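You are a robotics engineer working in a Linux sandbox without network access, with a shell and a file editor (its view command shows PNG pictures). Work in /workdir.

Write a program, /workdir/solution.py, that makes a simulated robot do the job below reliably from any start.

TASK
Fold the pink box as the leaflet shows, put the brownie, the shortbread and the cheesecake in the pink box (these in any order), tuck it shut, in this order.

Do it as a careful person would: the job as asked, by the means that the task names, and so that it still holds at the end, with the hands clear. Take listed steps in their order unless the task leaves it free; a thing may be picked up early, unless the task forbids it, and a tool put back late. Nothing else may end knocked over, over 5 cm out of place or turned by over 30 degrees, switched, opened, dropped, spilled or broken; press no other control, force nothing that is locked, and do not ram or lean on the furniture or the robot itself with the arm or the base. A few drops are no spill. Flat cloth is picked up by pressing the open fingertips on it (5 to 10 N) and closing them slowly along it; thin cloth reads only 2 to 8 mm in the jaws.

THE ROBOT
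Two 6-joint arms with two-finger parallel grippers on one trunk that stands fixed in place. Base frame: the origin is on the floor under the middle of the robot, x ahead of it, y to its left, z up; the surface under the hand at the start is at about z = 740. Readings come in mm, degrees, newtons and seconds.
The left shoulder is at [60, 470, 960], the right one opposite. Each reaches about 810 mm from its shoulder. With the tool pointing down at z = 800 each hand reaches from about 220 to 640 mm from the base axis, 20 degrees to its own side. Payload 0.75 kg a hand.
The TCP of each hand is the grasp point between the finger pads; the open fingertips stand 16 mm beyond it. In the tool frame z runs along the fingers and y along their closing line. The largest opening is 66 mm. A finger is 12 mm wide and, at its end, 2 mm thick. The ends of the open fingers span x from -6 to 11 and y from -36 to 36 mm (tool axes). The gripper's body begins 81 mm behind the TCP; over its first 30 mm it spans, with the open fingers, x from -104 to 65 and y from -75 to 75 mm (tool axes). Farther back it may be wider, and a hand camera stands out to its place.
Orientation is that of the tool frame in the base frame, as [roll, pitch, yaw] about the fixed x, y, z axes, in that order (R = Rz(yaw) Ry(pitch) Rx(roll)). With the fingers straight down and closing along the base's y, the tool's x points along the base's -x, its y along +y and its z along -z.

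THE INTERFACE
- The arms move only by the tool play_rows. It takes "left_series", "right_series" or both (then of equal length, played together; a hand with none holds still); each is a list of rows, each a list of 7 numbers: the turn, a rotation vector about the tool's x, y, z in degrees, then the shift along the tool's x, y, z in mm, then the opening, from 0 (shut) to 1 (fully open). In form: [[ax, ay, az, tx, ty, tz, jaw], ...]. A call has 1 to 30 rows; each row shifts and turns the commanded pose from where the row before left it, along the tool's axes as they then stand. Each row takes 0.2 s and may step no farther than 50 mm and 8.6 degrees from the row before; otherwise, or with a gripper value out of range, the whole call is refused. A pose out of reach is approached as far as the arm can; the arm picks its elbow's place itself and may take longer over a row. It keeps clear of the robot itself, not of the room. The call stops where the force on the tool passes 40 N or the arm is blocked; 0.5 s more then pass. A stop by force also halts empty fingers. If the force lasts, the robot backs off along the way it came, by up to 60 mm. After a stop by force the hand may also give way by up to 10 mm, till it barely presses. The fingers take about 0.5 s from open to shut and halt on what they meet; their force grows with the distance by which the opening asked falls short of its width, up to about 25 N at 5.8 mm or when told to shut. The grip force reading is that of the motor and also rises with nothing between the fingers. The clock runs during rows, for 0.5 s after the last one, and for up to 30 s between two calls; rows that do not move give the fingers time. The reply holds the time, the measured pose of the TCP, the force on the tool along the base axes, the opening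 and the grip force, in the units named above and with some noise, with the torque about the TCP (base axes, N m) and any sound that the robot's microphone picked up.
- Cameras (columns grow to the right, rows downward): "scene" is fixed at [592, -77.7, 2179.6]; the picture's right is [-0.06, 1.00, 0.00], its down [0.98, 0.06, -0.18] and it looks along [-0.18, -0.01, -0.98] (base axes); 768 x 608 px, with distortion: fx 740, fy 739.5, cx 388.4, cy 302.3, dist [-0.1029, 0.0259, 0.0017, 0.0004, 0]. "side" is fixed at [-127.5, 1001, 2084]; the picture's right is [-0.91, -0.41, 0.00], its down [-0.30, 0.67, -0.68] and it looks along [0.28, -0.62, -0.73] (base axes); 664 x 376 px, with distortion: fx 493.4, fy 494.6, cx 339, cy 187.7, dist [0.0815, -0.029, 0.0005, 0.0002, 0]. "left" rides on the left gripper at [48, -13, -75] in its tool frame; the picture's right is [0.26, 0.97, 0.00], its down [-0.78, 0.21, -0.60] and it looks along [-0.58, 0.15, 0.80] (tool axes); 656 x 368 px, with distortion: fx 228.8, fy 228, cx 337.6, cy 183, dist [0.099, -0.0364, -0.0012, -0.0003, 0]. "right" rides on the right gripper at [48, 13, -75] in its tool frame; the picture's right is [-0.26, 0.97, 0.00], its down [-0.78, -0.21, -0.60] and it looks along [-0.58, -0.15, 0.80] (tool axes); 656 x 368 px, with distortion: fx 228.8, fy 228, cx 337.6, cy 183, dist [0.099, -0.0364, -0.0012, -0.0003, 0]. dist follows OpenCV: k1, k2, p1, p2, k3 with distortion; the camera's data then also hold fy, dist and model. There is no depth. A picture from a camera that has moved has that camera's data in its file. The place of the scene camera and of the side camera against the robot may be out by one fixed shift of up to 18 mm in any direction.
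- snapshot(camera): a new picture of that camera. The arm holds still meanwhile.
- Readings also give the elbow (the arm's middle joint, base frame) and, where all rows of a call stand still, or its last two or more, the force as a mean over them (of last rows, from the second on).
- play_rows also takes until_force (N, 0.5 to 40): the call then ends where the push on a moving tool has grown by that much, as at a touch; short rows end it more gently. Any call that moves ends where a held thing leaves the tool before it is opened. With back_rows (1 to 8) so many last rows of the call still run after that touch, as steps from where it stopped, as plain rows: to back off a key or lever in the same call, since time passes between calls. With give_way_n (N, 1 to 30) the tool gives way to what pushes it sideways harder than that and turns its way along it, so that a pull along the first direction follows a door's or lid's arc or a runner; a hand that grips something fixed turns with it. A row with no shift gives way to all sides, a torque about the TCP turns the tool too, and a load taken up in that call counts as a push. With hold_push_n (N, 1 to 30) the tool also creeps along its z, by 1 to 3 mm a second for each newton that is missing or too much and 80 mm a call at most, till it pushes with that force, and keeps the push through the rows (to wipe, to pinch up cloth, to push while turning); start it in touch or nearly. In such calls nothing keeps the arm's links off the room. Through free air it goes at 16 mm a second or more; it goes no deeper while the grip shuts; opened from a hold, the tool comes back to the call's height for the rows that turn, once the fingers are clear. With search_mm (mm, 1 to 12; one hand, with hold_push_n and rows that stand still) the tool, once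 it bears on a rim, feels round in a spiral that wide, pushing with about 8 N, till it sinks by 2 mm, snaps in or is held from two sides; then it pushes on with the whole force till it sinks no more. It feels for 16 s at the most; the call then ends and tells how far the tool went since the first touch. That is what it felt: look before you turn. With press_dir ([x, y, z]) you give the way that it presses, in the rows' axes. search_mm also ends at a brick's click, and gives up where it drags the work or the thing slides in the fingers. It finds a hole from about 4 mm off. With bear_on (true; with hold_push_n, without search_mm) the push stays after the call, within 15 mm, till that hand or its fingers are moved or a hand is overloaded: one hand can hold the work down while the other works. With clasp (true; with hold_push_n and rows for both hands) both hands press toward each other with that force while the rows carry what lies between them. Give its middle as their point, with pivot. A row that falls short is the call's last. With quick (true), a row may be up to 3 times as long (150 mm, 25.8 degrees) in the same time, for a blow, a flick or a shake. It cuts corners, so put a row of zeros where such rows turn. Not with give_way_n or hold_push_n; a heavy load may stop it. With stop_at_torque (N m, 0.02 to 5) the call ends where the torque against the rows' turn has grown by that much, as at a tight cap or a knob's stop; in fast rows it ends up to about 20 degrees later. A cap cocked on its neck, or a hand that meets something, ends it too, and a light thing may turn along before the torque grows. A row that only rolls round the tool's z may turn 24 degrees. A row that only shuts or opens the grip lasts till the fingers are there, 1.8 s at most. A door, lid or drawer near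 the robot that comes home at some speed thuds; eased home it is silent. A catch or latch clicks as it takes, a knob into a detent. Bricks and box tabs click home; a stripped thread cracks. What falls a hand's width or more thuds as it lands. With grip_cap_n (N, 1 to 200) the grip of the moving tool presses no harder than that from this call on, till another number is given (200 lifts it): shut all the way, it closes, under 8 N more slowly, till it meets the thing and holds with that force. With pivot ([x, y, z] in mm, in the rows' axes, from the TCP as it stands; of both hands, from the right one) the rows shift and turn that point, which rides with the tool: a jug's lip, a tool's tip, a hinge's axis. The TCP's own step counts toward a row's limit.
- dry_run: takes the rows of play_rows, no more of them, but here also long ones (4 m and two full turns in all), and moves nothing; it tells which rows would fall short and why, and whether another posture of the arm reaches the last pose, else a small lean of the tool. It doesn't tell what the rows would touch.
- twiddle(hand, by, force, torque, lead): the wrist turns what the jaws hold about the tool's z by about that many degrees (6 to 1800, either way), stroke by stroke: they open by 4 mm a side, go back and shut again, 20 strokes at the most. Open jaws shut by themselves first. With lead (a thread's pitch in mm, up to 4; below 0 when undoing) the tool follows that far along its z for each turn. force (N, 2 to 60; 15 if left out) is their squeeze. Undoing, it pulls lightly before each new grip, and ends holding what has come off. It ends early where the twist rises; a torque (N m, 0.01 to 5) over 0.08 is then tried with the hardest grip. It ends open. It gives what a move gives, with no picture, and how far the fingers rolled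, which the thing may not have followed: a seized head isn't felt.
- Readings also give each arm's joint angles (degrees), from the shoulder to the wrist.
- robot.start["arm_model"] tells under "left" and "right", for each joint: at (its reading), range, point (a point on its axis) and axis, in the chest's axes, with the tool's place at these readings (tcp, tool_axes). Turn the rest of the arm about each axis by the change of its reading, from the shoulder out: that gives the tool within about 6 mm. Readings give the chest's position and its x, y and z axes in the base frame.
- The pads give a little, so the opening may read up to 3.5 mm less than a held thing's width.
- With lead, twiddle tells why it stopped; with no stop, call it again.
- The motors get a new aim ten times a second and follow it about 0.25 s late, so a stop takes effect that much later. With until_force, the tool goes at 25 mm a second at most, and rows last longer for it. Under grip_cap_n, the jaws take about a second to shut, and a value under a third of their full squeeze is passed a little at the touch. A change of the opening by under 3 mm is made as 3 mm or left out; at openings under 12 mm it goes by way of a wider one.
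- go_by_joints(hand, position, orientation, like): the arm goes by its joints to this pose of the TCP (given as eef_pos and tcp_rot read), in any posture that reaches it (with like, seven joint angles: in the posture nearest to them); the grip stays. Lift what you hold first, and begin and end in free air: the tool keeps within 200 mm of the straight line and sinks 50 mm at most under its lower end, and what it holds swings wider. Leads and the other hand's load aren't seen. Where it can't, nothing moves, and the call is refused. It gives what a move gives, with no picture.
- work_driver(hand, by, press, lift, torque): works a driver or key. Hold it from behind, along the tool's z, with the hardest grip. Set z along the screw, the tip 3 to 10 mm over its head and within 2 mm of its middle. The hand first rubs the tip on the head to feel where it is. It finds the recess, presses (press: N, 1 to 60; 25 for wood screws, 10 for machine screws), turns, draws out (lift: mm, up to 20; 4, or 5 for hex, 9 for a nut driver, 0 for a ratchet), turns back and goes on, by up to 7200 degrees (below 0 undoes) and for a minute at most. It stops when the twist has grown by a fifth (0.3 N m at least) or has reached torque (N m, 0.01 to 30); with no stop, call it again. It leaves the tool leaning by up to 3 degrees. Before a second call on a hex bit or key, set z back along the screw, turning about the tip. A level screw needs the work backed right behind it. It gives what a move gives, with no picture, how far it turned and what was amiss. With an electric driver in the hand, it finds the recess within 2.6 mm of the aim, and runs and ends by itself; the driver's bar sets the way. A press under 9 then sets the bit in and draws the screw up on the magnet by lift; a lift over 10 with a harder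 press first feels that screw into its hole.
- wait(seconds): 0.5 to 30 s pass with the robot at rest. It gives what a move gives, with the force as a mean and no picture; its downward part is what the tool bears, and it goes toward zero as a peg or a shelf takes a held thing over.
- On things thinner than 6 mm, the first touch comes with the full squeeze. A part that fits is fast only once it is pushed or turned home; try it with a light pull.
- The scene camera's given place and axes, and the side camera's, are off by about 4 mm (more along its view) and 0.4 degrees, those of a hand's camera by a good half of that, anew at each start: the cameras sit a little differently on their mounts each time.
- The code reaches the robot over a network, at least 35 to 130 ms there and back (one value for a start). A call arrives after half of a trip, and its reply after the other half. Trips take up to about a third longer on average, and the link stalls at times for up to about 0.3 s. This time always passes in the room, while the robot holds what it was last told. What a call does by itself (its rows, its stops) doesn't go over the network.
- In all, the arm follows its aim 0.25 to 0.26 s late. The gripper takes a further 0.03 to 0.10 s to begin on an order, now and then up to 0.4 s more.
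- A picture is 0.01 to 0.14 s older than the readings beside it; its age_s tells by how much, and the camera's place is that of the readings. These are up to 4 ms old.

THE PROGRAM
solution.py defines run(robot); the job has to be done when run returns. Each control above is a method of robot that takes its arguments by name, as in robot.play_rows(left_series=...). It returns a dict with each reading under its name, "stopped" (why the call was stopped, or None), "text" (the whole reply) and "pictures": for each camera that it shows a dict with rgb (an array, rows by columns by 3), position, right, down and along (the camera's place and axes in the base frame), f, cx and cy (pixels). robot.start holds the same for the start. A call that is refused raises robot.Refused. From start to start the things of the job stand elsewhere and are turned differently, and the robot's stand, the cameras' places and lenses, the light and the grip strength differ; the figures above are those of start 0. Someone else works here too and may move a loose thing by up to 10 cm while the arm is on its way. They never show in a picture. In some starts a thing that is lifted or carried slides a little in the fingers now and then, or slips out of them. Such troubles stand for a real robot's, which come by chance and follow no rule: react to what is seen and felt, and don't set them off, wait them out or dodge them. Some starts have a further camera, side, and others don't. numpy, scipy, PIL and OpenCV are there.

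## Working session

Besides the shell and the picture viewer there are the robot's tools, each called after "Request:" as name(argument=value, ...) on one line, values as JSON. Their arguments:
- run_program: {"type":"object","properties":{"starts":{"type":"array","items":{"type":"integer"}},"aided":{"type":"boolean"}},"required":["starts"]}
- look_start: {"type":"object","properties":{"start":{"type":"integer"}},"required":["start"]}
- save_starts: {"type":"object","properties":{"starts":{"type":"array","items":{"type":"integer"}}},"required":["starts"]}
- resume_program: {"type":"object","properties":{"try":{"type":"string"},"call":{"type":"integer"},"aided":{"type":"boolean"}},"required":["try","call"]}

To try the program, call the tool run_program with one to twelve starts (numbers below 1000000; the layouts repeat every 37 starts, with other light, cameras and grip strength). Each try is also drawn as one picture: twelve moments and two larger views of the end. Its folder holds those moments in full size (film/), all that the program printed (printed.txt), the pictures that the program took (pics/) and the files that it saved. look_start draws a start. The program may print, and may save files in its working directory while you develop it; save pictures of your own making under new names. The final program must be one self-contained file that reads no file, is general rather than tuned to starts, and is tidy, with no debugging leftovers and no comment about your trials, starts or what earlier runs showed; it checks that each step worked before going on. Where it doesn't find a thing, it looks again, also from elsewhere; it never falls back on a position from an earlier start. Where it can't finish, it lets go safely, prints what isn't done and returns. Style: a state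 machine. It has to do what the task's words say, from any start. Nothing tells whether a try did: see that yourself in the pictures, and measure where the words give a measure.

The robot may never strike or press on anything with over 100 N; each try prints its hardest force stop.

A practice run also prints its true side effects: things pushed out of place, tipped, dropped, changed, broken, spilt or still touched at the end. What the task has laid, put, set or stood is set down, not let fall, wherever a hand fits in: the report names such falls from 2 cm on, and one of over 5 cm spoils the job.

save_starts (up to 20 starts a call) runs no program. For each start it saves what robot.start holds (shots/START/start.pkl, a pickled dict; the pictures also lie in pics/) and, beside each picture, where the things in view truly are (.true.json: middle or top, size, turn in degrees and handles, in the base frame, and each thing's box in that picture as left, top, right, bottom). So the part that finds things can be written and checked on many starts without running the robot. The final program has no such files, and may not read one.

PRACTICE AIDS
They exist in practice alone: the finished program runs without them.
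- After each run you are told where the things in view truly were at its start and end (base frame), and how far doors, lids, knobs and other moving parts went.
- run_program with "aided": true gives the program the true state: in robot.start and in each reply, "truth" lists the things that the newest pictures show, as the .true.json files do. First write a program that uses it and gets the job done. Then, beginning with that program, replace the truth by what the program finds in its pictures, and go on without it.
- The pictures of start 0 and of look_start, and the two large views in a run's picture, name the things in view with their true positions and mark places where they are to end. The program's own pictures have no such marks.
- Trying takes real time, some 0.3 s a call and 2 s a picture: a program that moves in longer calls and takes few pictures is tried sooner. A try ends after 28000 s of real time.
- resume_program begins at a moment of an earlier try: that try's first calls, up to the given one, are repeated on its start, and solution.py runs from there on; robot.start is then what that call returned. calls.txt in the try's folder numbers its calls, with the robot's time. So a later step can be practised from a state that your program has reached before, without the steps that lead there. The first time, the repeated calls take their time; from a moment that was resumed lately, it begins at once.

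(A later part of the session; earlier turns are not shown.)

```bash
cd /workdir; ls; ls src dev; wc -l src/*.py; cat src/g_strokes.py
```

```text
__pycache__
dev
pics
runs
shots
solution.py
src
start0
dev:
a1.py
a2.py
a3.py
a4.py
base.py
box.py
build.sh
c1.py
cam.py
ck1.py
cl.py
coll.py
cs.py
cs2.py
cs3.py
devtools.py
dq.py
dr.py
dy.py
e1.py
e10.py
e2.py
e3.py
e4.py
e5.py
e6.py
e7.py
e8.py
e9.py
ed.py
f1.py
f10.py
f11.py
f12.py
f13.py
f14.py
f15.py
f16.py
f17.py
f18.py
f19.py
f2.py
f20.py
f21.py
f22.py
f3.py
f4.py
f5.py
f6.py
f7.py
f8.py
f9.py
flat.py
fz.py
g1.py
g2.py
g3.py
g4.py
g5.py
g6.py
geo.py
h1.py
h2.py
h3.py
h4.py
hooks.py
kin.py
kinlib.py
lay.py
lg.py
lib0.py
lk.py
mall.sh
med.py
mk.py
mk.sh
mock.py
mock2.py
mont.py
ob.py
opt.py
p1.py
pr.py
r1.py
r2.py
rect.py
rig.py
rim.py
s1.py
s2.py
s3.py
s4.py
s5.py
s6.py
s7.py
s8.py
sh.py
stn.py
sy.py
t1.py
t2.py
tk.py
tmpflat.py
top.py
tr.py
v1.py
v2.py
v3.py
v4.py
v5.py
v6.py
v7.py
vis0.py
w1.py
w2.py
x1.py
x2.py
x3.py
xf.py
xp.py
zm.py

src:
a_geometry.py
b_arm.py
c_box.py
d_sight.py
d_tfit.py
e_eyes.py
f_motion.py
g_strokes.py
h_job.py
   121 src/a_geometry.py
   260 src/b_arm.py
   107 src/c_box.py
   192 src/d_sight.py
   230 src/d_tfit.py
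   207 src/e_eyes.py
   185 src/f_motion.py
   520 src/g_strokes.py
   310 src/h_job.py
  2132 total


# ------------------------------------------------------------------------------------------------ the strokes
HINGE = np.array([0, CARD / 2])
FIRM = 200                                      # a grip without a cap


def sprung(angle):
    """Where a crease comes to rest after it was held at this angle."""
    return .62 * angle - 4


def slope(angles, name):
    """A panel's angle to the table."""
    return sum(angles[part] for part in (('front', 'rim', 'inner') if name == 'inner' else (name,)))


def chain(*links):
    """The point that lies at the end of these (length, angle) links from a crease."""
    return HINGE + sum(polar(*link) for link in links)


def outer_face(angle):
    return polar(CARD / 2, angle - 90)


class Section:
    """Hand poses in an upright plane across a panel's crease, with the jaws closing in that plane.

    Points and forces are (outward, up) from the foot of the crease. `side` picks the way that the camera faces,
    and the fingers point `lean` degrees that way."""

    def __init__(self, name, along, side, lean=0.):
        panel = PANELS[name]
        self.origin = panel.pivot * (1, 1, 0) + along * abs(panel.out[[1, 0, 2]])
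        self.out, self.side, self.lean = panel.out, side, lean

    def at(self, point, tilt, gap, finger=0., force=(0, 0)):
        """The hand's top leans outward by `tilt`. The fingertip at `point` is `finger` outward of the middle."""
        pose = hand(self.origin + point[0] * self.out + point[1] * Z, heading(-self.out) - 90 * self.side,
                    self.lean, tilt * self.side, -finger * self.side)
        return Point(pose, gap, force[0] * self.out + force[1] * Z)

    def outer(self, point, tilt, gap, force=(0, 0)):
        return self.at(point, tilt, gap, gap / 2, force)

    def inner(self, point, tilt, gap, force=(0, 0)):
        return self.at(point, tilt, gap, -gap / 2, force)


def across_card(angles, name, spot, down, flip, slant):
    """Hand pose with the fingertips on both faces of a panel, at `spot` of the blank and pointing along `down`."""
    z, y = Rz(slant) @ np.r_[down, 0.], flip * Z
    return unfolded(angles)[name] @ frame((*spot, CARD / 2), np.stack([np.cross(y, z), y, z], 1)) @ frame(-4 * X)


def pinch(do, arm, at):
    """Pinches card. `at(lift, gap)` is the hand drawn back by `lift` from the pinch."""
    do.reach(arm, at(32, 30))
    do.move(arm, [at(0, 30), at(0, 0)], step=10, rest=2, grip=FIRM)
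    if do.width(arm, CARD) < .8:
        raise Trouble('the %s hand missed the card' % arm.name)


def let_go(do, arm, at):
    do.move(arm, [at(0, 0), at(0, 28), at(0, 28), at(0, 28), at(45, 28)], step=12)


def on_wall(do, name, along, side, lean):
    """A pinch from above on a standing wall."""
    cut, angle = Section(name, along, side, lean), do.angles[name]
    return lambda lift, gap: cut.at(chain((27 + lift, angle)), 90 - angle, gap)


def pin(do, arm, pose, gap, force):
    do.reach(arm, Point(raised(pose, 12), gap))
    do.move(arm, [raised(pose, 1), Point(pose, gap, -force * Z)], step=4)
    do.bear(arm)


def unpin(do, arm, pose):
    do.move(arm, [pose, raised(pose, 7), raised(pose, 14)], step=7)


def drag(do, spot, looks, lean, to):
    """Slides the blank under the open fingertips."""
    pose = hand((*spot, CARD), looks, lean)
    pin(do, do.right, pose, WIDE, 13)
    do.slide(do.right, to)
    unpin(do, do.right, pose)


def swivel(do, lean):
    """Turns the flat blank square to the table, about the left hand's fingertips."""
    def pivot():
        return hand((0, 0, CARD), -60 - place_of(do.place)[2], lean)

    pin(do, do.left, pivot(), 0, 11)
    drag(do, (-210, -30), 0, 0, on_table(*do.place[:2, 3], 90))
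    unpin(do, do.left, pivot())


def carry(do, arm, name, along, side, lean, to):
    """Slides the box by one of its walls."""
    at = on_wall(do, name, along, side, lean)
    pinch(do, arm, at)
    do.slide(arm, to)
    let_go(do, arm, at)


def prise(do, name, along, side, lean):
    """Lifts a low panel's edge: one finger pins the card behind the crease, the other bears on the cut edge,
    and the hand rocks back over the first."""
    arm, cut, flat = do.right, Section(name, along, side, lean), slope(do.angles, name) < 5
    width = INNER if name == 'inner' else PANELS[name].width
    span, press = min(64, width + 16), 20
    level = np.degrees(CARD / span)
    gap = width + (1.5 if flat else -2)         # any narrower, the pinning finger could slide into the crease and jam

    def pinning(tilt, gap, force=(0, 0), lift=0, held=span):
        return cut.at((width - span - 3, CARD + lift), tilt, gap, -held / 2, force)

    do.reach(arm, cut.outer((width + 8, 12), 6, span))
    do.move(arm, [cut.outer((width + 8, 1), 6, span), cut.outer((width + 8, 0), 6, span, (0, -3)),
                  cut.outer((width - 3, 0), 6, span, (-3, -3)), pinning(level, span, (-3, -6)),
                  pinning(level, span, (-3, -press))], step=4)
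    do.bear(arm)
    tilts = [level] * 3 + list(sweep(level, -.75, .25)) if flat else sweep(level, 1, .25)
    do.move(arm, [pinning(tilt, gap, (-6, -press)) for tilt in tilts], grip=12 if flat else 9)
    for tilt in sweep(-12, -44, 8):
        do.bear(arm)
        held = do.width(arm, span - 3) - 1
        do.move(arm, [pinning(tilt, gap, (-6, -press), held=held)], turn=4, rest=12 * flat)
        if flat and 'side' in name and tilt < -30 and do.width(arm, span) < width + 4:
            break                               # the pinning finger is about to reach the crease
    do.wait(6)
    do.move(arm, [pinning(tilt, gap, (0, -6), held=held), pinning(tilt, WIDE, (0, -3)), pinning(tilt, WIDE, (0, -3)),
                  pinning(tilt, WIDE, lift=6), pinning(tilt / 2, WIDE, lift=50)], step=12)
    for _ in range(3):
        if not do.stays_down(arm, name):
            shake_off(do, arm, cut, width - span - 3)
        else:
            break


def shake_off(do, arm, cut, caught):
    """Frees a fingertip that is caught in a crease: the other one pins the panel, and the hand rocks over it."""
    def pinning(tilt, gap, force=0, lift=0):
        return cut.outer((caught + 22, CARD + lift), tilt, gap, (0, -force))

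    do.move(arm, [pinning(0, 22, 0, 30), pinning(0, 22, 0, 4), pinning(10, 22, 18)], step=8, rest=2, grip=FIRM)
    do.move(arm, [pinning(35, 22, 18), pinning(35, 50, 18)], turn=4, rest=4)
    do.move(arm, [pinning(35, 50), pinning(35, 50, 0, 10), pinning(0, WIDE, 0, 50)], step=10, rest=2)


def scoop(do, name, along, side, lean, slant, top):
    """Slips a finger under a lifted edge, `slant` steeper than the panel, pinches the panel and bends it to `top`."""
    arm, cut, start = do.right, Section(name, along, side, lean), max(10, slope(do.angles, name))
    entry, span = min(85, start + slant), np.interp(slant, (30, 50), (32, 44))
    lag = 5 if name == 'inner' else np.interp(start, (10, 25), (.3 * slant, 0))      # a short grip leaves it slanted

    def edge(angle):
        if name != 'inner':
            return chain((PANELS[name].width, angle))
        front = np.interp(angle, (start, top - lag), (0, 6))
        return chain((WALL, front), (RIM, (angle + front) / 2), (INNER, angle)) - (WALL + RIM, 0)

    lip = edge(start) + outer_face(start)
    depth = min(24, (lip[1] - min(2.5, lip[1] / 4)) / sin(entry))
    inside, z = lip - polar(depth, entry) + (-3, .5)

    def under(out, gap, lift=0.):
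        return cut.outer((out, z + lift), 90 - entry, gap)

    def holding(angle, gap=0, lift=0):
        return cut.at(edge(angle - lag) - polar(depth, angle) + (0, lift), 90 - angle, gap)

    do.reach(arm, under(lip[0] + 11, span, 12))
    do.move(arm, [under(lip[0] + 11, span), under(lip[0] + 4, span)], step=4)
    do.settle(arm)
    do.move(arm, [under(inside, span)] + [under(inside, gap) for gap in sweep(span, 20, 2)], step=4, grip=FIRM)
    do.move(arm, [Point(between(under(inside, 20).pose, holding(entry).pose, t), max(0, 20 - 26 * t))
                  for t in sweep(.1, 1, .1)], step=10, rest=2)
    if do.width(arm, CARD) < .8:
        raise Trouble('the %s slipped out of the pinch' % name)
    do.move(arm, [holding(angle) for angle in sweep(entry, top, 5)], step=10)
    do.wait(10)
    rest = sprung(top - lag) + lag - (8 if name == 'inner' else 0)
    do.move(arm, [holding(angle) for angle in sweep(top - 7, rest, 7)]
            + [holding(rest, 26), holding(rest, 26), holding(rest, 26, 45)], step=14)


def flatten(do, name, along, side, lean):
    """Lays a standing wing nearly flat on the lid, so that it springs back no farther than upright."""
    arm, cut, press = do.right, Section(name, along, side, lean), 20
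    inside = np.clip(56.5 - PANELS[name].width * cos(do.angles[name]), 38, 52)

    def pinning(tilt, gap, force=press, lift=0):
        return cut.inner((-inside, CARD + lift), -tilt, gap, (0, -force))

    way = [pinning(tilt, min(WIDE, inside * gap))
           for tilt, gap in ((15, 1.3), (26, 1.2), (34, 1.08), (38, .89), (37, .72), (32, .6), (22, .51))]
    do.reach(arm, pinning(3, WIDE, 0, 14))
    do.move(arm, [pinning(3, WIDE, 0, 1), pinning(3, WIDE, press - 5)], step=4, grip=FIRM)
    for part in (way[:1], way[1:3], way[3:5]):
        do.move(arm, part, turn=3, rest=1)
        do.bear(arm)
    do.move(arm, way[5:], turn=2, rest=3)
    do.wait(10)
    do.move(arm, [pinning(tilt, inside * gap, press - 5) for tilt, gap in ((32, .6), (35, .8), (32, 1.1))]
            + [pinning(20, WIDE, press - 5), pinning(12, WIDE, 0), pinning(12, WIDE, 0, 10), pinning(12, WIDE, 0, 55)],
            step=12)


def turn_ear(do, name, flip, slant, top):
    """Pinches an ear from above and swings it in to `top`."""
    u, v = PANELS[name].out[0], PANELS[PANELS[name].parent].out[1]

    def holding(angle, lift=0, gap=0):
        spot = (u * 137, v * (123 + lift))
        return Point(across_card({**do.angles, name: angle}, name, spot, (0, -v), flip, slant), gap)

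    pinch(do, do.right, partial(holding, do.angles[name]))
    do.move(do.right, [holding(angle) for angle in sweep(do.angles[name], top, 6)], step=12)
    do.wait(10)
    do.move(do.right, [holding(angle) for angle in sweep(top - 7, sprung(top), 7)], step=14)
    let_go(do, do.right, partial(holding, sprung(top)))


def steadied(do, stroke, across):
    """Does a stroke with the right hand while the left one holds the base down."""
    pose = hand((22, across, CARD), 180, 24)
    pin(do, do.left, pose, WIDE, 14)
    stroke(do)
    unpin(do, do.left, pose)
    do.move(do.left, [raised(pose, 70)])


def lift_front(do):
    """Lifts the front wall off the table by the standing inner wall."""
    cut = Section('front', 68, -1, 8)
    start, bend, top, rest = do.angles['front'], do.angles['rim'] + do.angles['inner'], 50, 23

    def holding(front, inner, lift=0, gap=0, force=(0, 0)):
        return cut.at(chain((WALL + RIM, front), (INNER - 22 + lift, inner)), 90 - inner, gap, 0, force)

    pinch(do, do.left, partial(holding, start, start + bend))
    do.move(do.left, [holding(front, np.interp(front, (start, top), (start + bend, 102)), force=polar(3, front + 90))
                      for front in sweep(start, top, 5)], step=10)
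    do.wait(4)
    let_go(do, do.left, partial(holding, rest, rest + bend))
    return rest


def on_rim(along, z, force=0, u=105):
    """The shut right hand, with a finger's flank level over the rim of the front wall."""
    return Point(hand((u, along, z), 270, 0, 61), 0, -force * Z)


def bear_on_rim(do, along):
    do.reach(do.right, on_rim(along, 105, u=20))
    do.move(do.right, [on_rim(along, 80, u=90)])
    do.reach(do.right, on_rim(along, 70))
    do.move(do.right, [on_rim(along, 60), on_rim(along, 57, 10)], step=3, rest=3)


def leave_rim(do, along):
    do.move(do.right, [on_rim(along, z) for z in (54, 62, 80)], step=4)


def press_rim(do, along):
    """Presses the rolled front wall down till its tabs click home."""
    bear_on_rim(do, along)
    for force in (26, 33, 28, 35):
        if not do.latched:
            do.move(do.right, [on_rim(along, 51, force)], step=3, rest=20)
    leave_rim(do, along)


def lock_front(do):
    """Raises the front wall, rolls the inner wall over it and presses the tabs into their slots."""
    left, right, cut = do.left, do.right, Section('front', 68, -1, 10)

    def under(front, force=0):
        return cut.outer(chain((46, front)) + outer_face(front), 38, WIDE, polar(force, front + 90))

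    def rolling(bend):
        """One fingertip stays low behind the front wall while the other one takes the inner wall round."""
        rim, low, push = (np.interp(bend, (64, 106, 140), part) for part in ((3, 8, 18), (36, 35, 29), (2, 4, 6)))
        across = (2, low) - chain((WALL, 89), (RIM, 89 + rim), (34, 89 + bend)) - outer_face(89 + bend)
        return cut.outer((2, low), max(0, -heading(across)), norm(across), (-2, -push))

    def closing(gap, force=0):
        return cut.at((-3.1, 30), 0, gap, 0, (0, -force))

    def squeezing(gap, lift=0):
        return Section('front', 66, -1, 24).at((-3.1, 28 + lift), 0, gap)

    base, bent = hand((-39, -30, CARD), -6, 24), do.angles['rim'] + do.angles['inner']
    pin(do, right, base, 33, 16)
    if do.angles['front'] < 60:
        front = do.angles['front'] if do.angles['front'] > 18 else lift_front(do)
        beside = polar(58, front) + (12, -16)
        beside[1] = max(1, beside[1])
        do.reach(left, cut.outer(beside + (15, 15), 38, WIDE))
        do.move(left, [cut.outer(beside + (6, 0), 38, WIDE), under(front - 8)]
                + [under(angle, 3) for angle in sweep(front - 3, 89, 4)], step=8)
    else:
        do.reach(left, cut.outer((14, 56), 38, WIDE))
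        do.move(left, [cut.outer((10, 46), 38, WIDE), under(89, 3)], step=6)
    do.move(left, [cut.outer((2, z), 54, WIDE, (-2, 0)) for z in (45, 36)], step=4, turn=4, rest=2, grip=FIRM)
    do.move(left, [rolling(bend) for bend in sweep(max(55, min(bent, 110) - 10), 146, 5)], step=4, turn=3, rest=3)
    do.wait(5)
    do.move(left, [closing(0, 4)], step=3, rest=6)
    for _ in range(4):
        if do.width(left, 8) > 8.4:
            do.wait(8)
        if do.width(left, 8) > 11:                                # the squeeze dies away as the card gives
            do.move(left, [closing(do.width(left, 8) + 4, 4), closing(0, 4)], rest=6)
    if not 5 < do.width(left, 8) < 12:
        do.move(left, [closing(WIDE), cut.at((-20, 100), 20, WIDE)], step=8, rest=2)
        raise Trouble('the inner wall did not roll over')
    do.move(left, [closing(18), squeezing(18), squeezing(0)], turn=3, rest=10)
    unpin(do, right, base)
    do.move(right, [raised(base, 95)])
    bear_on_rim(do, -45)
    for _ in range(3):
        if not do.latched:
            do.move(right, [on_rim(-45, 52, 28)], step=3, rest=4)
            for grip in (12, 8, 5, 3):                            # the lighter the pinch, the farther the wall sinks
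                do.move(left, [squeezing(0)], rest=15, grip=grip)
            do.move(right, [on_rim(-45, 51, 33)], step=3, rest=8)
    do.move(left, [squeezing(WIDE)], rest=3)
    if not do.latched:
        do.wait(6)
    do.move(left, [squeezing(WIDE, 60)], step=12)
    leave_rim(do, -45)


def level_rim(do, along):
    """Bears on the inner edge of the locked wall's rim with the slanted edge of the shut fingertips."""
    pose = hand((82.4, along, WALL + 2), 0, 12)
    pin(do, do.right, pose, 0, 29)
    do.wait(18)
    unpin(do, do.right, pose)


def lid_point(back, lid, along=LID):
    """A point of the lid's outer face, in a section across the back wall's crease."""
    return chain((WALL, back), (along, back + lid)) + outer_face(back + lid)


def lift_lid(do):
    """Lifts the flat lid by a wing, so that a finger can get under it."""
    def holding(back, lift=0, gap=0, force=0):
        pose = across_card({**do.angles, 'back': back, 'lid': 0}, 'near wing', (-250, 108 + lift), (0, -1), -1, 22)
        return Point(pose, gap, force * np.array([sin(back) - 2 * cos(back), 0, 2 * sin(back) + cos(back)]))

    pinch(do, do.right, partial(holding, do.angles['back'] + .8 * do.angles['lid']))
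    do.move(do.right, [holding(back, force=1) for back in sweep(do.angles['back'], 45, 3)], step=14)
    do.wait(8)
    do.move(do.right, [holding(back) for back in sweep(45, 14, 4)], step=14)
    let_go(do, do.right, partial(holding, 14))


def raise_back(do):
    """Pushes the lid and the back wall up from below, a little past upright."""
    cut, start = Section('back', 0, 1, -8), do.angles['back'] + .8 * do.angles['lid']

    def under(back, away=(0, 0)):
        out, up = lid_point(back, 0) - polar(20, max(45, back))
        return cut.outer(np.add((out, max(4, up)), away), 45, WIDE)

    do.reach(do.right, under(start, (46, 8)))
    do.move(do.right, [under(start, (40, 0)), under(start)], step=10)
    do.move(do.right, [under(back) for back in sweep(start, 96, 3)], step=14)
    do.wait(10)
    do.move(do.right, [under(back) for back in sweep(92, 36, 4)] + [under(36, (50, -15))], step=14)


def front_stick(point, force=(0, 0), tilt=45):
    """The shut left hand, reaching in over the front wall."""
    return Section('front', 0, -1, 10).at(point, tilt, 0, 2, force)


def brace_front(do):
    do.reach(do.left, front_stick((12, 30)))
    do.move(do.left, [front_stick((3.4, 28))], step=4)


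def unbrace_front(do):
    do.move(do.left, [front_stick((14, 32)), front_stick((68, 70))], step=10)


def bend_lid(do):
    """Brings the lid nearly down once, so that it stays bent over."""
    cut, start = Section('back', 0, 1, -8), do.angles['back'] + .8 * do.angles['lid']

    def behind(back, lid, away=(0, 0)):
        tilt = np.interp(lid, (40, 80), (46, 40))
        return cut.at(lid_point(back, lid) - polar(25, max(116 - tilt, back + lid)) + away, tilt, 0, -2)

    brace_front(do)
    do.reach(do.right, behind(start, 0, (40, 0)))
    do.move(do.right, [behind(back, 0) for back in sweep(start - 2, 88, 3)], step=12)
    do.move(do.right, [behind(88, lid) for lid in sweep(0, 60, 2)], step=10)
    unbrace_front(do)
    do.move(do.right, [behind(88, lid) for lid in sweep(60, 82, 2)], step=10)
    do.wait(10)
    do.move(do.right, [behind(88, lid) for lid in sweep(80, 0, 3)] + [behind(88, 0, (35, 10))], step=12)


def tuck(do):
    """The right hand sits astride the back corner and brings the lid down; the left one folds the flap inside."""
    left, right, cut = do.left, do.right, Section('back', 0, 1, -8)
    flap, top = do.angles['flap'], 112

    def astride(lid, away=(0, 0)):
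        low, along = np.array([CARD / 2, 43.]), polar(1, 90 + lid)
        to_hinge = low - lid_point(90, lid, 0)
        high = (to_hinge @ along + np.sqrt((to_hinge @ along) ** 2 - to_hinge @ to_hinge + WIDE ** 2)) * along
        push = (-2 * (lid > 58), 0)
        return cut.outer(low + away, min(50, 180 - heading(high - to_hinge)), WIDE, push)

    def on_flap(lid, bend, away=(0, 0)):
        out, up = chain((WALL, 90), (LID, 90 + lid), (33, 90 + lid + bend)) + outer_face(90 + lid + bend)
        return front_stick(np.add((-out - 2 * 96.6, up), away), (-.05 * (bend - flap) * (not any(away)), 0))

    def lower(lids, step):
        do.move(right, [astride(lid) for lid in lids], step=step)
        do.settle(right)

    brace_front(do)
    do.reach(right, astride(0, (85, 0)))
    do.move(right, [astride(0, (30, 0))], step=8)
    lower([0, *sweep(44, 58, 2)], 6)
    unbrace_front(do)
    lower(sweep(58, 71, 1), 6)
    do.move(left, [on_flap(71, flap, (45, 15))], step=20)
    do.move(left, [on_flap(71, flap, (10, 8))], step=10, rest=2)
    do.settle(left)
    do.move(left, [on_flap(71, bend) for bend in sweep(flap, top, 5)], step=4, rest=2)
    lids = sweep(72, 78, 1)
    do.together({left: [on_flap(lid, top) for lid in lids], right: [astride(lid) for lid in lids]}, step=10)
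    lower([78], 6)
    lower(sweep(79, 83, 1), 6)
    do.move(left, [on_flap(78, top, away) for away in ((6, 2), (28, 14), (60, 50))], step=5)
    do.move(right, [astride(83, away)._replace(force=(0, 0, 0)) for away in ((10, 15), (40, 70))], step=8)


def press_lid(do):
    """Presses the lid down level with the rim."""
    def at(z):
        return front_stick((-25, z), tilt=20)

    do.reach(do.left, at(90))
    do.move(do.left, [at(70), at(51)], step=4, rest=10)
    do.move(do.left, [at(60), at(95)], step=6)


def cake_grasps(name):
    """Ways to take a cake, as (awkwardness, hand pose in the cake's frame, opening), the plainest first."""
    length, width, _ = CAKES[name]
    choices = product(range(0, 360, 90 if length == width else 180), (0, 8, -8),
                      (0, 15, 30, 40, 46, -15, -30, -38), (0, 10, -10))
    for awkwardness, turn, skew, lean, along in sorted(
            (max(lean, -1.3 * lean) + 2 * abs(skew) + 1.5 * abs(along), turn, skew, lean, along)
            for turn, skew, lean, along in choices):
        tip = Rz(turn) @ (along * X + 10 * sin(lean) * Rz(skew) @ X) + 3.5 * Z
        yield awkwardness, hand(tip, turn + skew, lean), WIDE if skew else min(WIDE, width + 16)


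def hover(do, arm, name, point):
    do.reach(arm, point)
    if not do.sees(arm, name):
        raise Trouble('the %s is no longer there' % name)


def move_cake(do, arm, name, grasp, gap, to):
    """Takes a cake in a light grip, carries it low and sets it down at `to`."""
    width, goal = CAKES[name][1], inv(do.place) @ to @ grasp
    hover(do, arm, name, Point(raised(grasp, 34), gap))
    do.move(arm, [grasp], step=8, rest=1)
    do.move(arm, [Point(grasp, width + 7)] * 7 + [Point(grasp, 0)], rest=12, grip=3)
    try:
        do.convey(arm, grasp, goal)
        held = do.width(arm, width) > width - 13
        if held:
            do.move(arm, [raised(goal, 8), raised(goal, .5)], step=6, rest=2)
    except Trouble:
        do.convey(arm, inv(do.place) @ arm.goal, grasp)
        do.move(arm, [grasp, Point(grasp, gap), raised(grasp, 60)], step=8)
        raise
    if not held:
        raise Trouble('the %s slipped out of the fingers' % name)
    do.move(arm, [Point(raised(goal, .5), width + 8)], rest=3)
    do.move(arm, [raised(goal, 25), raised(goal, 75)], step=14)


def cake_hooks(name, outward):
    """Poses of the shut hand (cake's frame) just behind a cake, as seen along the heading `outward`, and last,
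    for where the arm does not reach that far, lightly on its top."""
    own, height = shell(cake_block(name), 4), CAKES[name][2]
    for deep, lean, swerve, aside in product((11, 7), (30, 40, 50), (0, 15, -15), (0, 10, -10, 20, -20, 28, -28)):
        looks = outward + swerve
        poses = [hand(Rz(looks) @ (ahead, aside, height - deep), looks, lean) for ahead in range(75, -10, -3)]
        yield from [pose for pose, nearer in zip(poses, poses[1:]) if off_hand(own, nearer, 0) < 3.5][:1]
    for ahead, lean in product((0, -10), (40, 45)):
        yield hand(Rz(outward) @ (ahead, 0, height - 1), outward, lean)


def draw_cake(do, arm, name, hook, to):
    """Draws a cake that lies too far off for a sure grip over the table, toward `to`."""
    shift = (inv(do.place) @ to)[:3, 3]
    hover(do, arm, name, Point(raised(frame(.5 * shift) @ hook, 30), WIDE))
    do.reach(arm, Point(raised(hook, 22), 0))
    do.move(arm, [hook], step=5, rest=1)
    do.settle(arm, within=2)
    do.move(arm, [Point(frame(share * shift) @ hook, 0, -4 * Z) for share in (0, 1.2)], step=3)
    do.move(arm, [raised(frame(shift) @ hook, 25)], step=5)
```

```bash
cd /workdir; cat dev/x3.py; cat dev/build.sh; cat dev/ed.py; ls runs | tail -30
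```

```text
def experiment(job):
    run = RESUME.split('/')[0]; spy = job.rig.robot; arm = job.right; spy.n = CALL
    d = next(d for d in pickle.load(open('/workdir/runs/%s/dyn.pkl' % run, 'rb')) if d['n'] == CALL)
    for a in job.rig.arms:
        r = d['arms'][a.name]; a.aim = Aim(r['motors'], Point(r['goal'], r['gap'], r['force']), r['lead']); a.bias = r['bias']; a.read(spy.start)
    do = Performance(job.rig, job.room, job.eyes, job.room.box); fold = FOLDS[NAME]; cut = Section(NAME, fold.along, fold.side, 0)
    width = PANELS[NAME].width; span = min(64, width + 16); tilt = -44; held = arm.width - 1
    def pinning(tilt, gap, force=(0, 0), lift=0, held=span): return cut.at((width - span - 3, CARD + lift), tilt, gap, -held / 2, force)
    do.move(arm, [pinning(tilt, arm.aim.point.gap, (0, -6), held=held), pinning(tilt, WIDE, (0, -3)), pinning(tilt, WIDE, (0, -3)), pinning(tilt, WIDE, lift=6), pinning(tilt / 2, WIDE, lift=50)], step=12)
    for _ in range(3):
        if do.stays_down(arm, NAME): break
        shake_off(do, arm, cut, width - span - 3)
    job.look(arm, NAME, fold.along)
#!/bin/bash
# build.sh "RESUME=..;UNTIL=..;SEE=.." extra files
cd /workdir; { cat src/*.py | sed 's/^    return frame((x, y, foot), Rz(turn)) if score/    view.score = score\n&/; s/^        if found > max(50, .6 \* due)/        self.fit, self.astray = fit, astray\n&/'; cat dev/hooks.py; echo "RESUME = UNTIL = None; SEE = 2; VISITS = 99"; echo "$1"; shift; for f in "$@"; do cat dev/$f; done; } > solution.py; python3 -m py_compile solution.py
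def sub(path, old, new, count=1):
    s = open(path).read(); assert s.count(old) >= 1, (path, old); open(path, 'w').write(s.replace(old, new, count))
def cut(path, a, b, new):
    s = open(path).read(); i = s.index(a); j = s.index(b, i) if b else len(s); open(path, 'w').write(s[:i] + new + s[j:])
A, B, C, D, T, E, F, G, H, K = ['/workdir/src/%s.py' % n for n in 'a_geometry b_arm c_box d_sight d_tfit e_eyes f_motion g_strokes h_job'.split()] + ['/workdir/dev/hooks.py']
105_start123
105_start125
106_start235
106_start237
106_start238
106_start239
106_start240
106_start241
106_start243
106_start245
106_start246
106_start248
106_start251
106_start253
113_start239
113_start31
113_start519
113_start569
114_start239
114_start31
114_start510
114_start519
114_start532
114_start533
114_start546
114_start549
114_start569
114_start585
114_start592
114_start607
```

```bash
cd /workdir; cat src/e_eyes.py src/f_motion.py
```

```text
class Eyes:
    """Looks at the things from good viewpoints and keeps the room up to date."""

    def __init__(self, rig, room):
        self.rig, self.room = rig, room
        self.scene_error = np.eye(4)
        self.table = None                       # the scene camera's view of the table, without the arms
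        self.seen = {}                          # for each hand, the pixels that have shown card or wood

    def park(self, arm):
        pose = hand((280, -480 * arm.side, 1000), 0)
        if not np.allclose(arm.goal, pose):
            travel(self.rig, self.room, arm, Point(pose, WIDE))

    def overview(self):
        for arm in self.rig.arms:
            self.park(arm)
        self.table = self.rig.view()
        self.table.pose = self.scene_error @ self.table.pose
        return self.table

    def view_from(self, arm, eye, target, headings):
        """Takes a picture from as near to `eye` as the hand may go, its camera facing one of these headings."""
        self.park(self.rig.other(arm))
        things, outward = obstacles(self.rig, self.room, arm), heading(target - arm.shoulder)
        headings = sorted(headings, key=lambda looks: abs(wrap(looks - outward)))
        inward = unit((arm.shoulder - eye) * (1, 1, 0))
        for back, up in sorted(product(range(0, 300, 20), (0, 40, 80, -40)), key=norm):
            for looks in headings:
                pose = viewing(arm, eye + back * inward + up * Z, target, looks)
                if arm.room(pose) > 4 and clearance(self.room, things, pose, WIDE) > 30:
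                    return self.view_at(arm, pose)
        raise Trouble('the %s hand has no view there' % arm.name)

    def view_at(self, arm, pose):
        travel(self.rig, self.room, arm, Point(pose, WIDE), rest=2)
        return self.rig.view(arm)

    def mask_fingers(self, views):
        for view in views:
            seen = cv2.medianBlur(np.uint8(np.maximum(view.pink, view.wood) > .55), 5)
            self.seen[view.arm.name] = seen | self.seen.get(view.arm.name, 0)
        for view in views:
            seen = cv2.morphologyEx(self.seen[view.arm.name], cv2.MORPH_CLOSE, np.ones((7, 7)))
            view.free = np.float32(cv2.erode(seen, np.ones((7, 7)), borderValue=0))
        return views

    def blank_points(self):
        return apply(self.room.box, card_points(self.room.angles))

    def cluttered(self, spot):
        """The share of the table round a spot that does not show bare wood."""
        around = np.arange(-45, 46, 5.)
        bare = np.float32((self.table.wood > .4) & (self.table.wood > 2 * self.table.pink))
        return 1 - self.table.plan(bare, spot[0] + around, spot[1] + around, TABLE).mean()

    def panorama(self):
        """Views that cover the table from one place above it, taken with the right hand."""
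        eye = np.array([380, -150, TABLE + 380])
        return [self.view_from(self.rig.right, eye, np.array([x, eye[1], TABLE]), [0]) for x in (400, 280, 520, 700)]

    def find_box(self, turns):
        """Searches the table for the box, from above and then with the right hand's camera. Gives the views that
        showed it."""
        for outlook in (lambda: [self.overview()], self.panorama):
            views = outlook()
            box = find_box(views, self.room.shapes(), turns)
            if box is not None:
                self.room.box = box
                return views
        raise Trouble('the box is not in sight')

    def find_cake(self, name, not_at=None):
        """Searches the table for a cake, from above and then with the left hand's camera."""
        cake = find_cake(self.table, name, np.array([470., 100]), (260, 380), mm=3.)
        if cake is not None and not_at is not None and norm((cake - not_at)[:2, 3]) < 30:
            cake = None
        for x, y in product((360, 520), (60, 200, 340)):
            if cake is None:
                spot = np.array([x, y, TABLE])
                view = self.view_from(self.rig.left, spot + 330 * Z, spot, (0, -90, 90))
                cake = find_cake(view, name, spot[:2], (160, 160), mm=2.)
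        if cake is None:
            raise Trouble('the %s is not in sight' % name)
        return cake

    def survey(self):
        views = self.find_box(np.arange(0, 360, 4.))
        self.room.leaflet = find_leaflet(views) or find_leaflet(self.panorama())
        self.room.cakes = {name: self.find_cake(name) for name in CAKES}
        self.room.table_from = np.vstack([self.blank_points(), self.room.cake_points()])[:, 0].min()
        return True

    def blank_views(self, arm):
        """Views of the flat blank from hand poses like those of the strokes, or as near to them as there is room."""
        self.park(self.rig.other(arm))
        box, things = self.room.box, obstacles(self.rig, self.room, arm)
        outward = heading(box[:3, 3] - arm.shoulder)
        for looks, lean, roll, ahead, height in ((-70, -3, -9, -30, 130), (0, -30, 0, -30, 150), (70, -3, 9, -30, 130),
                                                 (70, 9, -28, 10, 70), (0, 25, 0, -10, 70), (-70, 9, 28, 10, 70),
                                                 (-20, -9, 30, -60, 80), (20, -9, -30, -60, 80)):
            for up, back in sorted(product((0, 40, 80, 120), range(-40, 400, 10)), key=lambda by: by[0] + abs(by[1])):
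                pose = hand(box[:3, 3] + Rz(outward) @ (ahead - back, 0, height + up), outward + looks, lean, roll)
                if arm.room(pose) > 4 and clearance(self.room, things, pose, WIDE) > 35:
                    yield self.view_at(arm, pose)
                    break

    def calibrate(self):
        """Finds the arms' joint offsets and the cameras' seats from views of the flat blank."""
        before = self.room.box
        views = self.mask_fingers([view for arm in self.rig.arms[::-1] for view in self.blank_views(arm)])
        sightings = list(filter(None, (sight_blank(view, before) for view in views)))
        self.survey()
        moved = place_of(inv(before) @ self.room.box)
        if norm(moved[:2]) > 4 or abs(moved[2]) > 1.5:
            raise Trouble('the blank was moved meanwhile')
        if any(sum(sighting[0].arm is arm for sighting in sightings) < 4 for arm in self.rig.arms):
            raise Trouble('too few views of the blank')
        box = calibrate(self.rig.arms, sightings, before)
        from_above = find_box([self.table], self.room.shapes(), [place_of(box)[2]])
        if from_above is not None:
            self.scene_error = frame((box - from_above)[:3, 3]) @ self.scene_error
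        self.survey()
        self.room.box = box
        return True

    def viewpoints(self, name, along):
        """What to look at to judge a crease, the way across it, and two places to look from (box frame)."""
        panel = PANELS[name]
        if name.endswith(' ear'):
            spot, out = np.array([93 * panel.out[0], 60 * PANELS[panel.parent].out[1], 30]), X
        elif name == 'base':
            spot, out = np.array([30, 0, 30]), X
        elif name == 'flap' and self.room.shapes()[0]['lid'] > 20:
            return np.array([-10, 0, 70]), X, [(20, 0, 370), (200, 0, 290)]
        else:
            on_crease = panel.pivot + along * abs(panel.out[[1, 0, 2]])
            spot = apply(unfolded(self.room.shapes()[0])[name], on_crease + .4 * panel.width * panel.out)
            out = panel.out
        return spot, out, [spot + 250 * Z + aside * out for aside in (-95, 95)]

    def look(self, arm, name, along=0.):
        """Two views of a panel, from either side of its crease, give the box's pose and its creases' angles."""
        room = self.room
        for _ in range(3):
            spot, out, eyes = self.viewpoints(name, along)
            eyes = sorted(apply(room.box, eyes), key=lambda eye: norm(eye - arm.pose[:3, 3]))
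            headings = heading(room.box[:3, :3] @ out) + np.array([0, 180])
            if self.observe([self.view_from(arm, eye, apply(room.box, spot), headings) for eye in eyes], name):
                return
            self.find_box(place_of(room.box)[2] + np.arange(-40, 41, 4.))
        raise Trouble('the box cannot be made out')

    def observe(self, views, name):
        """Fits the box to the views and tells whether it fits. Creases are let loose where edges are missing."""
        room = self.room
        loose = {crease for crease, angle in room.expected.items()
                 if crease == name or abs(angle - room.angles[crease]) > 14}
        self.mask_fingers(views)
        fit = best_fit(views, room.box, room.shapes(), loose)
        astray = {crease for panel, found, due in zip(PANELS, *fit.support(fit.x)) if found < .4 * due - 6
                  for crease in line_of(panel)}
        if astray:
            shapes = [fit.angles(fit.x)]
            if room.shapes()[0]['front'] > 75:
                shapes.append({**room.angles, **UNROLLED})
            again = best_fit(views, on_table(*fit.x[:3]), shapes, loose | astray)
            fit = again if again.worth(again.x) > fit.worth(fit.x) + 12 else fit
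        found, due = map(sum, fit.support(fit.x))
        if found > max(50, .6 * due):
            room.box, room.angles, room.expected = on_table(*fit.x[:3]), fit.seen_angles(), {}
            if room.angles['front'] > 75:                    # it stays upright only when rolled over the ears
                room.angles.update(ROLLED)
            return True

    def stays_down(self, arm, name):
        """Whether a view from where the hand stands shows the box still on the table, after work on this crease."""
        fit = fit_box(self.mask_fingers([self.rig.view(arm)]), self.room.box, self.room.angles, {name})
        found, due = map(sum, fit.support(fit.x))
        return found > .4 * due

    def look_at_cake(self, name, close=True):
        """Finds a cake with a hand's camera; with `close`, again from just above it."""
        room, height = self.room, 270
        for _ in range(5):
            was = room.cakes[name]
            arm = min(self.rig.arms, key=lambda arm: norm(was[:3, 3] - arm.shoulder) + 90 * (arm is self.rig.right))
            target = was[:3, 3] + 20 * Z
            view = self.view_from(arm, target + height * Z, target, heading(target - arm.shoulder) + np.array([0, 180]))
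            boxed = abs(apply(inv(room.box), target)[:2]).max() < 90
            cake = find_cake(view, name, target[:2], (120, 120), TABLE + CARD * boxed, 2.)
            if cake is None:                                 # where it is expected, a fainter likeness will do
                cake = find_cake(view, name, target[:2], (22, 22), TABLE + CARD * boxed, 2., least=.92)
            if cake is None:
                self.overview()
                room.cakes[name], height = self.find_cake(name, was), 270
                continue
            room.cakes[name] = cake
            if norm((cake - was)[:2, 3]) < 20:
                fine = find_cake(view, name, cake[:2, 3], (6, 6), cake[2, 3])
                room.cakes[name] = cake if fine is None else fine
                if not close or height < 200:
                    return
                height = 165
        raise Trouble('the %s is not in sight' % name)


# ------------------------------------------------------------------------------------------------ doing a stroke
# A stroke is a function that moves the hands through `do`, in the frame of the thing worked on. It is first
# given a Rehearsal, which only checks reach and clearance, and then a Performance.
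class Rehearsal:
    """Finds how much room a stroke leaves, in mm or the like, with its thing at `place`."""

    def __init__(self, rig, room, place, cake=None):
        self.left, self.right = rig.arms
        self.room, self.angles, self.place, self.other = room, room.angles, place, rig.other
        self.things = np.vstack([room.cake_points(but=cake), room.standing_card()]) if cake else room.cake_points()
        self.margin, self.arms, self.last, self.latched = np.inf, [], {}, False

    def move(self, arm, way, **_):
        if arm not in self.arms:
            self.arms.append(arm)
        for point in map(as_point, way):
            gap = self.last[arm].gap if point.gap is None else point.gap
            self.last[arm] = Point(point.pose, gap)
            pose = self.place @ point.pose
            self.margin = min(self.margin, 3 * arm.room(pose))
            if self.margin > -20:
                points = hand_points(pose, gap)
                low = points[points[:, 2] < TABLE + 4, 0]
                self.margin = min(self.margin, self.room.off_fixtures(points), off_hand(self.things, pose, gap) + 6,
                                  low.min(initial=np.inf) - self.room.table_from + 15,
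                                  3 * (points[:len(BODY_POINTS), 2].min() - TABLE) + 10)
            if self.other(arm) in self.last:
                other = self.last[self.other(arm)]
                self.margin = min(self.margin, off_hand(hand_points(other.pose, other.gap), point.pose, gap))

    def together(self, ways, **_):
        for arm, way in ways.items():
            self.move(arm, way)

    def reach(self, arm, point):
        self.move(arm, [point])

    def convey(self, arm, start, end):
        self.move(arm, [raised(start, 30), raised(end, 30)])

    def slide(self, arm, to):
        self.place = to
        self.move(arm, [self.last[arm]])

    def wait(self, seconds):
        pass

    def settle(self, arm, within=1.):
        pass

    def bear(self, arm):
        pass

    def width(self, arm, expected):
        return expected

    def sees(self, arm, name):
        return True

    def stays_down(self, arm, name):
        return True


class Performance:
    """Carries a stroke out on the thing at `place`."""

    def __init__(self, rig, room, eyes, place):
        self.rig, self.room, self.angles, self.place = rig, room, room.angles, place
        self.left, self.right = rig.arms
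        self.wait, self.settle, self.bear, self.stays_down = rig.wait, rig.settle, rig.bear, eyes.stays_down

    @property
    def latched(self):
        return self.rig.clicks >= 2

    def placed(self, point):
        pose, gap, force = as_point(point)
        return Point(self.place @ pose, gap, self.place[:3, :3] @ force)

    def move(self, arm, way, **options):
        self.together({arm: way}, **options)

    def together(self, ways, **options):
        self.rig.move({arm: [self.placed(point) for point in way] for arm, way in ways.items()}, **options)

    def reach(self, arm, point):
        """Goes through free air to the point, and takes up what the soft joints miss it by."""
        travel(self.rig, self.room, arm, self.placed(point))
        arm.gain = 1.
        self.rig.settle(arm)
        self.rig.settle(arm, within=3)

    def convey(self, arm, start, end):
        """Takes a held cake from above `start` to above `end`, no higher than what it passes asks for."""
        start, end = self.place @ start, self.place @ end
        cakes = [pose[:2, 3] for pose in self.room.cakes.values() if not np.allclose(pose, self.place)]
        walls, way = self.room.standing_card()[:, :2], []
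        for pose in [start] + arm.swing(start, end, 3):
            over_cake = np.interp(norm(np.reshape(cakes, (-1, 2)) - pose[:2, 3], axis=1).min(initial=999),
                                  (95, 125), (33, 12))
            over_wall = np.interp(norm(walls - pose[:2, 3], axis=1).min(initial=999), (60, 100), (70, 0))
            way.append(raised(pose, min(start[2, 3], end[2, 3]) + max(over_cake, over_wall) - pose[2, 3]))
        self.rig.move({arm: way + [raised(end, 28)]}, step=20, turn=5, rest=1)
        self.rig.settle(arm, within=2)

    def slide(self, arm, to):
        """Slides the box, which the hand has hold of, over the table."""
        grip, hold, press = inv(self.place) @ arm.goal, inv(arm.pose) @ self.place, arm.aim.point.force
        aim = self.place
        for _ in range(3):
            last, aim = aim, to @ inv(self.place) @ aim
            pull = .4 * norm(press) * unit(((aim - last) @ grip)[:3, 3])
            shares = sweep(0, 1, 10 / (1 + abs(place_of(inv(last) @ aim)[2])))[1:]
            way = [Point(between(last, aim, t) @ grip, None, press + pull) for t in shares]
            self.rig.move({arm: way}, step=14, turn=2.5, rest=1)
            self.room.box = self.place = on_table(*place_of(arm.pose @ hold))
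            miss = place_of(inv(self.place) @ to)
            if norm(miss[:2]) < 5 and abs(miss[2]) < 1.5:
                break
        self.rig.move({arm: [Point(self.place @ grip, None, press)]}, step=8)

    def width(self, arm, expected):
        return arm.width

    def sees(self, arm, name):
        """Whether the hand's camera shows the cake still in its place. If it was missed there before and then found
        again from above, this view is a poor one and does not count."""
        spot = self.place[:2, 3]
        found = find_cake(self.rig.view(arm), name, spot, (16, 16), self.place[2, 3], least=.6)
        there = (found is not None and norm(found[:2, 3] - spot) < 6) or norm(self.room.missed_at - spot) < 5
        self.room.missed_at = np.zeros(2) if there else spot
        return there


def obstacles(rig, room, arm):
    other = rig.other(arm)
    return np.vstack([room.standing_card(), room.cake_points(), hand_points(other.goal, other.width)])


def clearance(room, things, pose, gap):
    points = hand_points(pose, gap)
    return min(off_hand(things, pose, gap), room.off_fixtures(points), points[:, 2].min() - TABLE)


def travel(rig, room, arm, point, rest=1):
    """Takes the empty hand to a point by the lowest way that keeps it clear of everything."""
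    things, (start, start_gap, _), (end, gap, _) = obstacles(rig, room, arm), arm.aim.point, point

    def away(pose, height, back):
        """Straight ways out of a pose: back along the fingers, then up."""
        way = [pose @ frame(-back * Z)]
        way.append(raised(way[0], max(0, TABLE + height - way[0][2, 3])))
        while arm.room(way[1]) < 1 and norm(way[1][:3, 3] - arm.shoulder) > 350:
            way[1] = frame(10 * unit(arm.shoulder - way[1][:3, 3])) @ way[1]
        return way

    def worst(corners, gaps):
        """Least clearance along a way; near its ends only what they have themselves is asked for."""
        least = np.inf
        for A, B, opening in zip(corners, corners[1:], gaps):
            for t in sweep(0, 1, 20 / (norm((B - A)[:3, 3]) + 20))[1:]:
                pose = between(A, B, t)
                near = min(own + .4 * norm((pose - T)[:3, 3]) for T, own in ends)
                least = min(least, 3 * arm.room(pose), clearance(room, things, pose, opening) + max(0, 25 - near))
        return least

    ends = [(start, clearance(room, things, start, start_gap)), (end, clearance(room, things, end, gap))]
    ways = []
    for height, back in product((0, 60, 110, 170, 250, 330), (0, 45)):
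        out, into = away(start, height, back), away(end, height, back)[::-1]
        if arm.ik(out[1]) is not None and arm.ik(into[0]) is not None:
            way = out + arm.swing(out[1], into[0]) + [into[1], end]
            gaps = [start_gap] * 2 + [gap] * (len(way) - 2)
            ways.append((worst([start] + way, gaps), way, gaps))
            if ways[-1][0] > min(22, 3 * arm.room(start) - 1, 3 * arm.room(end) - 1):
                break
    if not ways or max(way[0] for way in ways) < -3:
        raise Trouble('the %s hand has no free way' % arm.name)
    _, way, gaps = max(ways, key=lambda way: way[0])
    points = [Point(pose, opening) for pose, opening, before in zip(way, gaps, [start] + way)
              if not np.allclose(pose, before)]
    slow = [Point(between(points[-2].pose if len(points) > 1 else start, end, t), gap) for t in (.5, .8)]
    rig.move({arm: points[:-1] + slow + [point]}, rest=rest)
```

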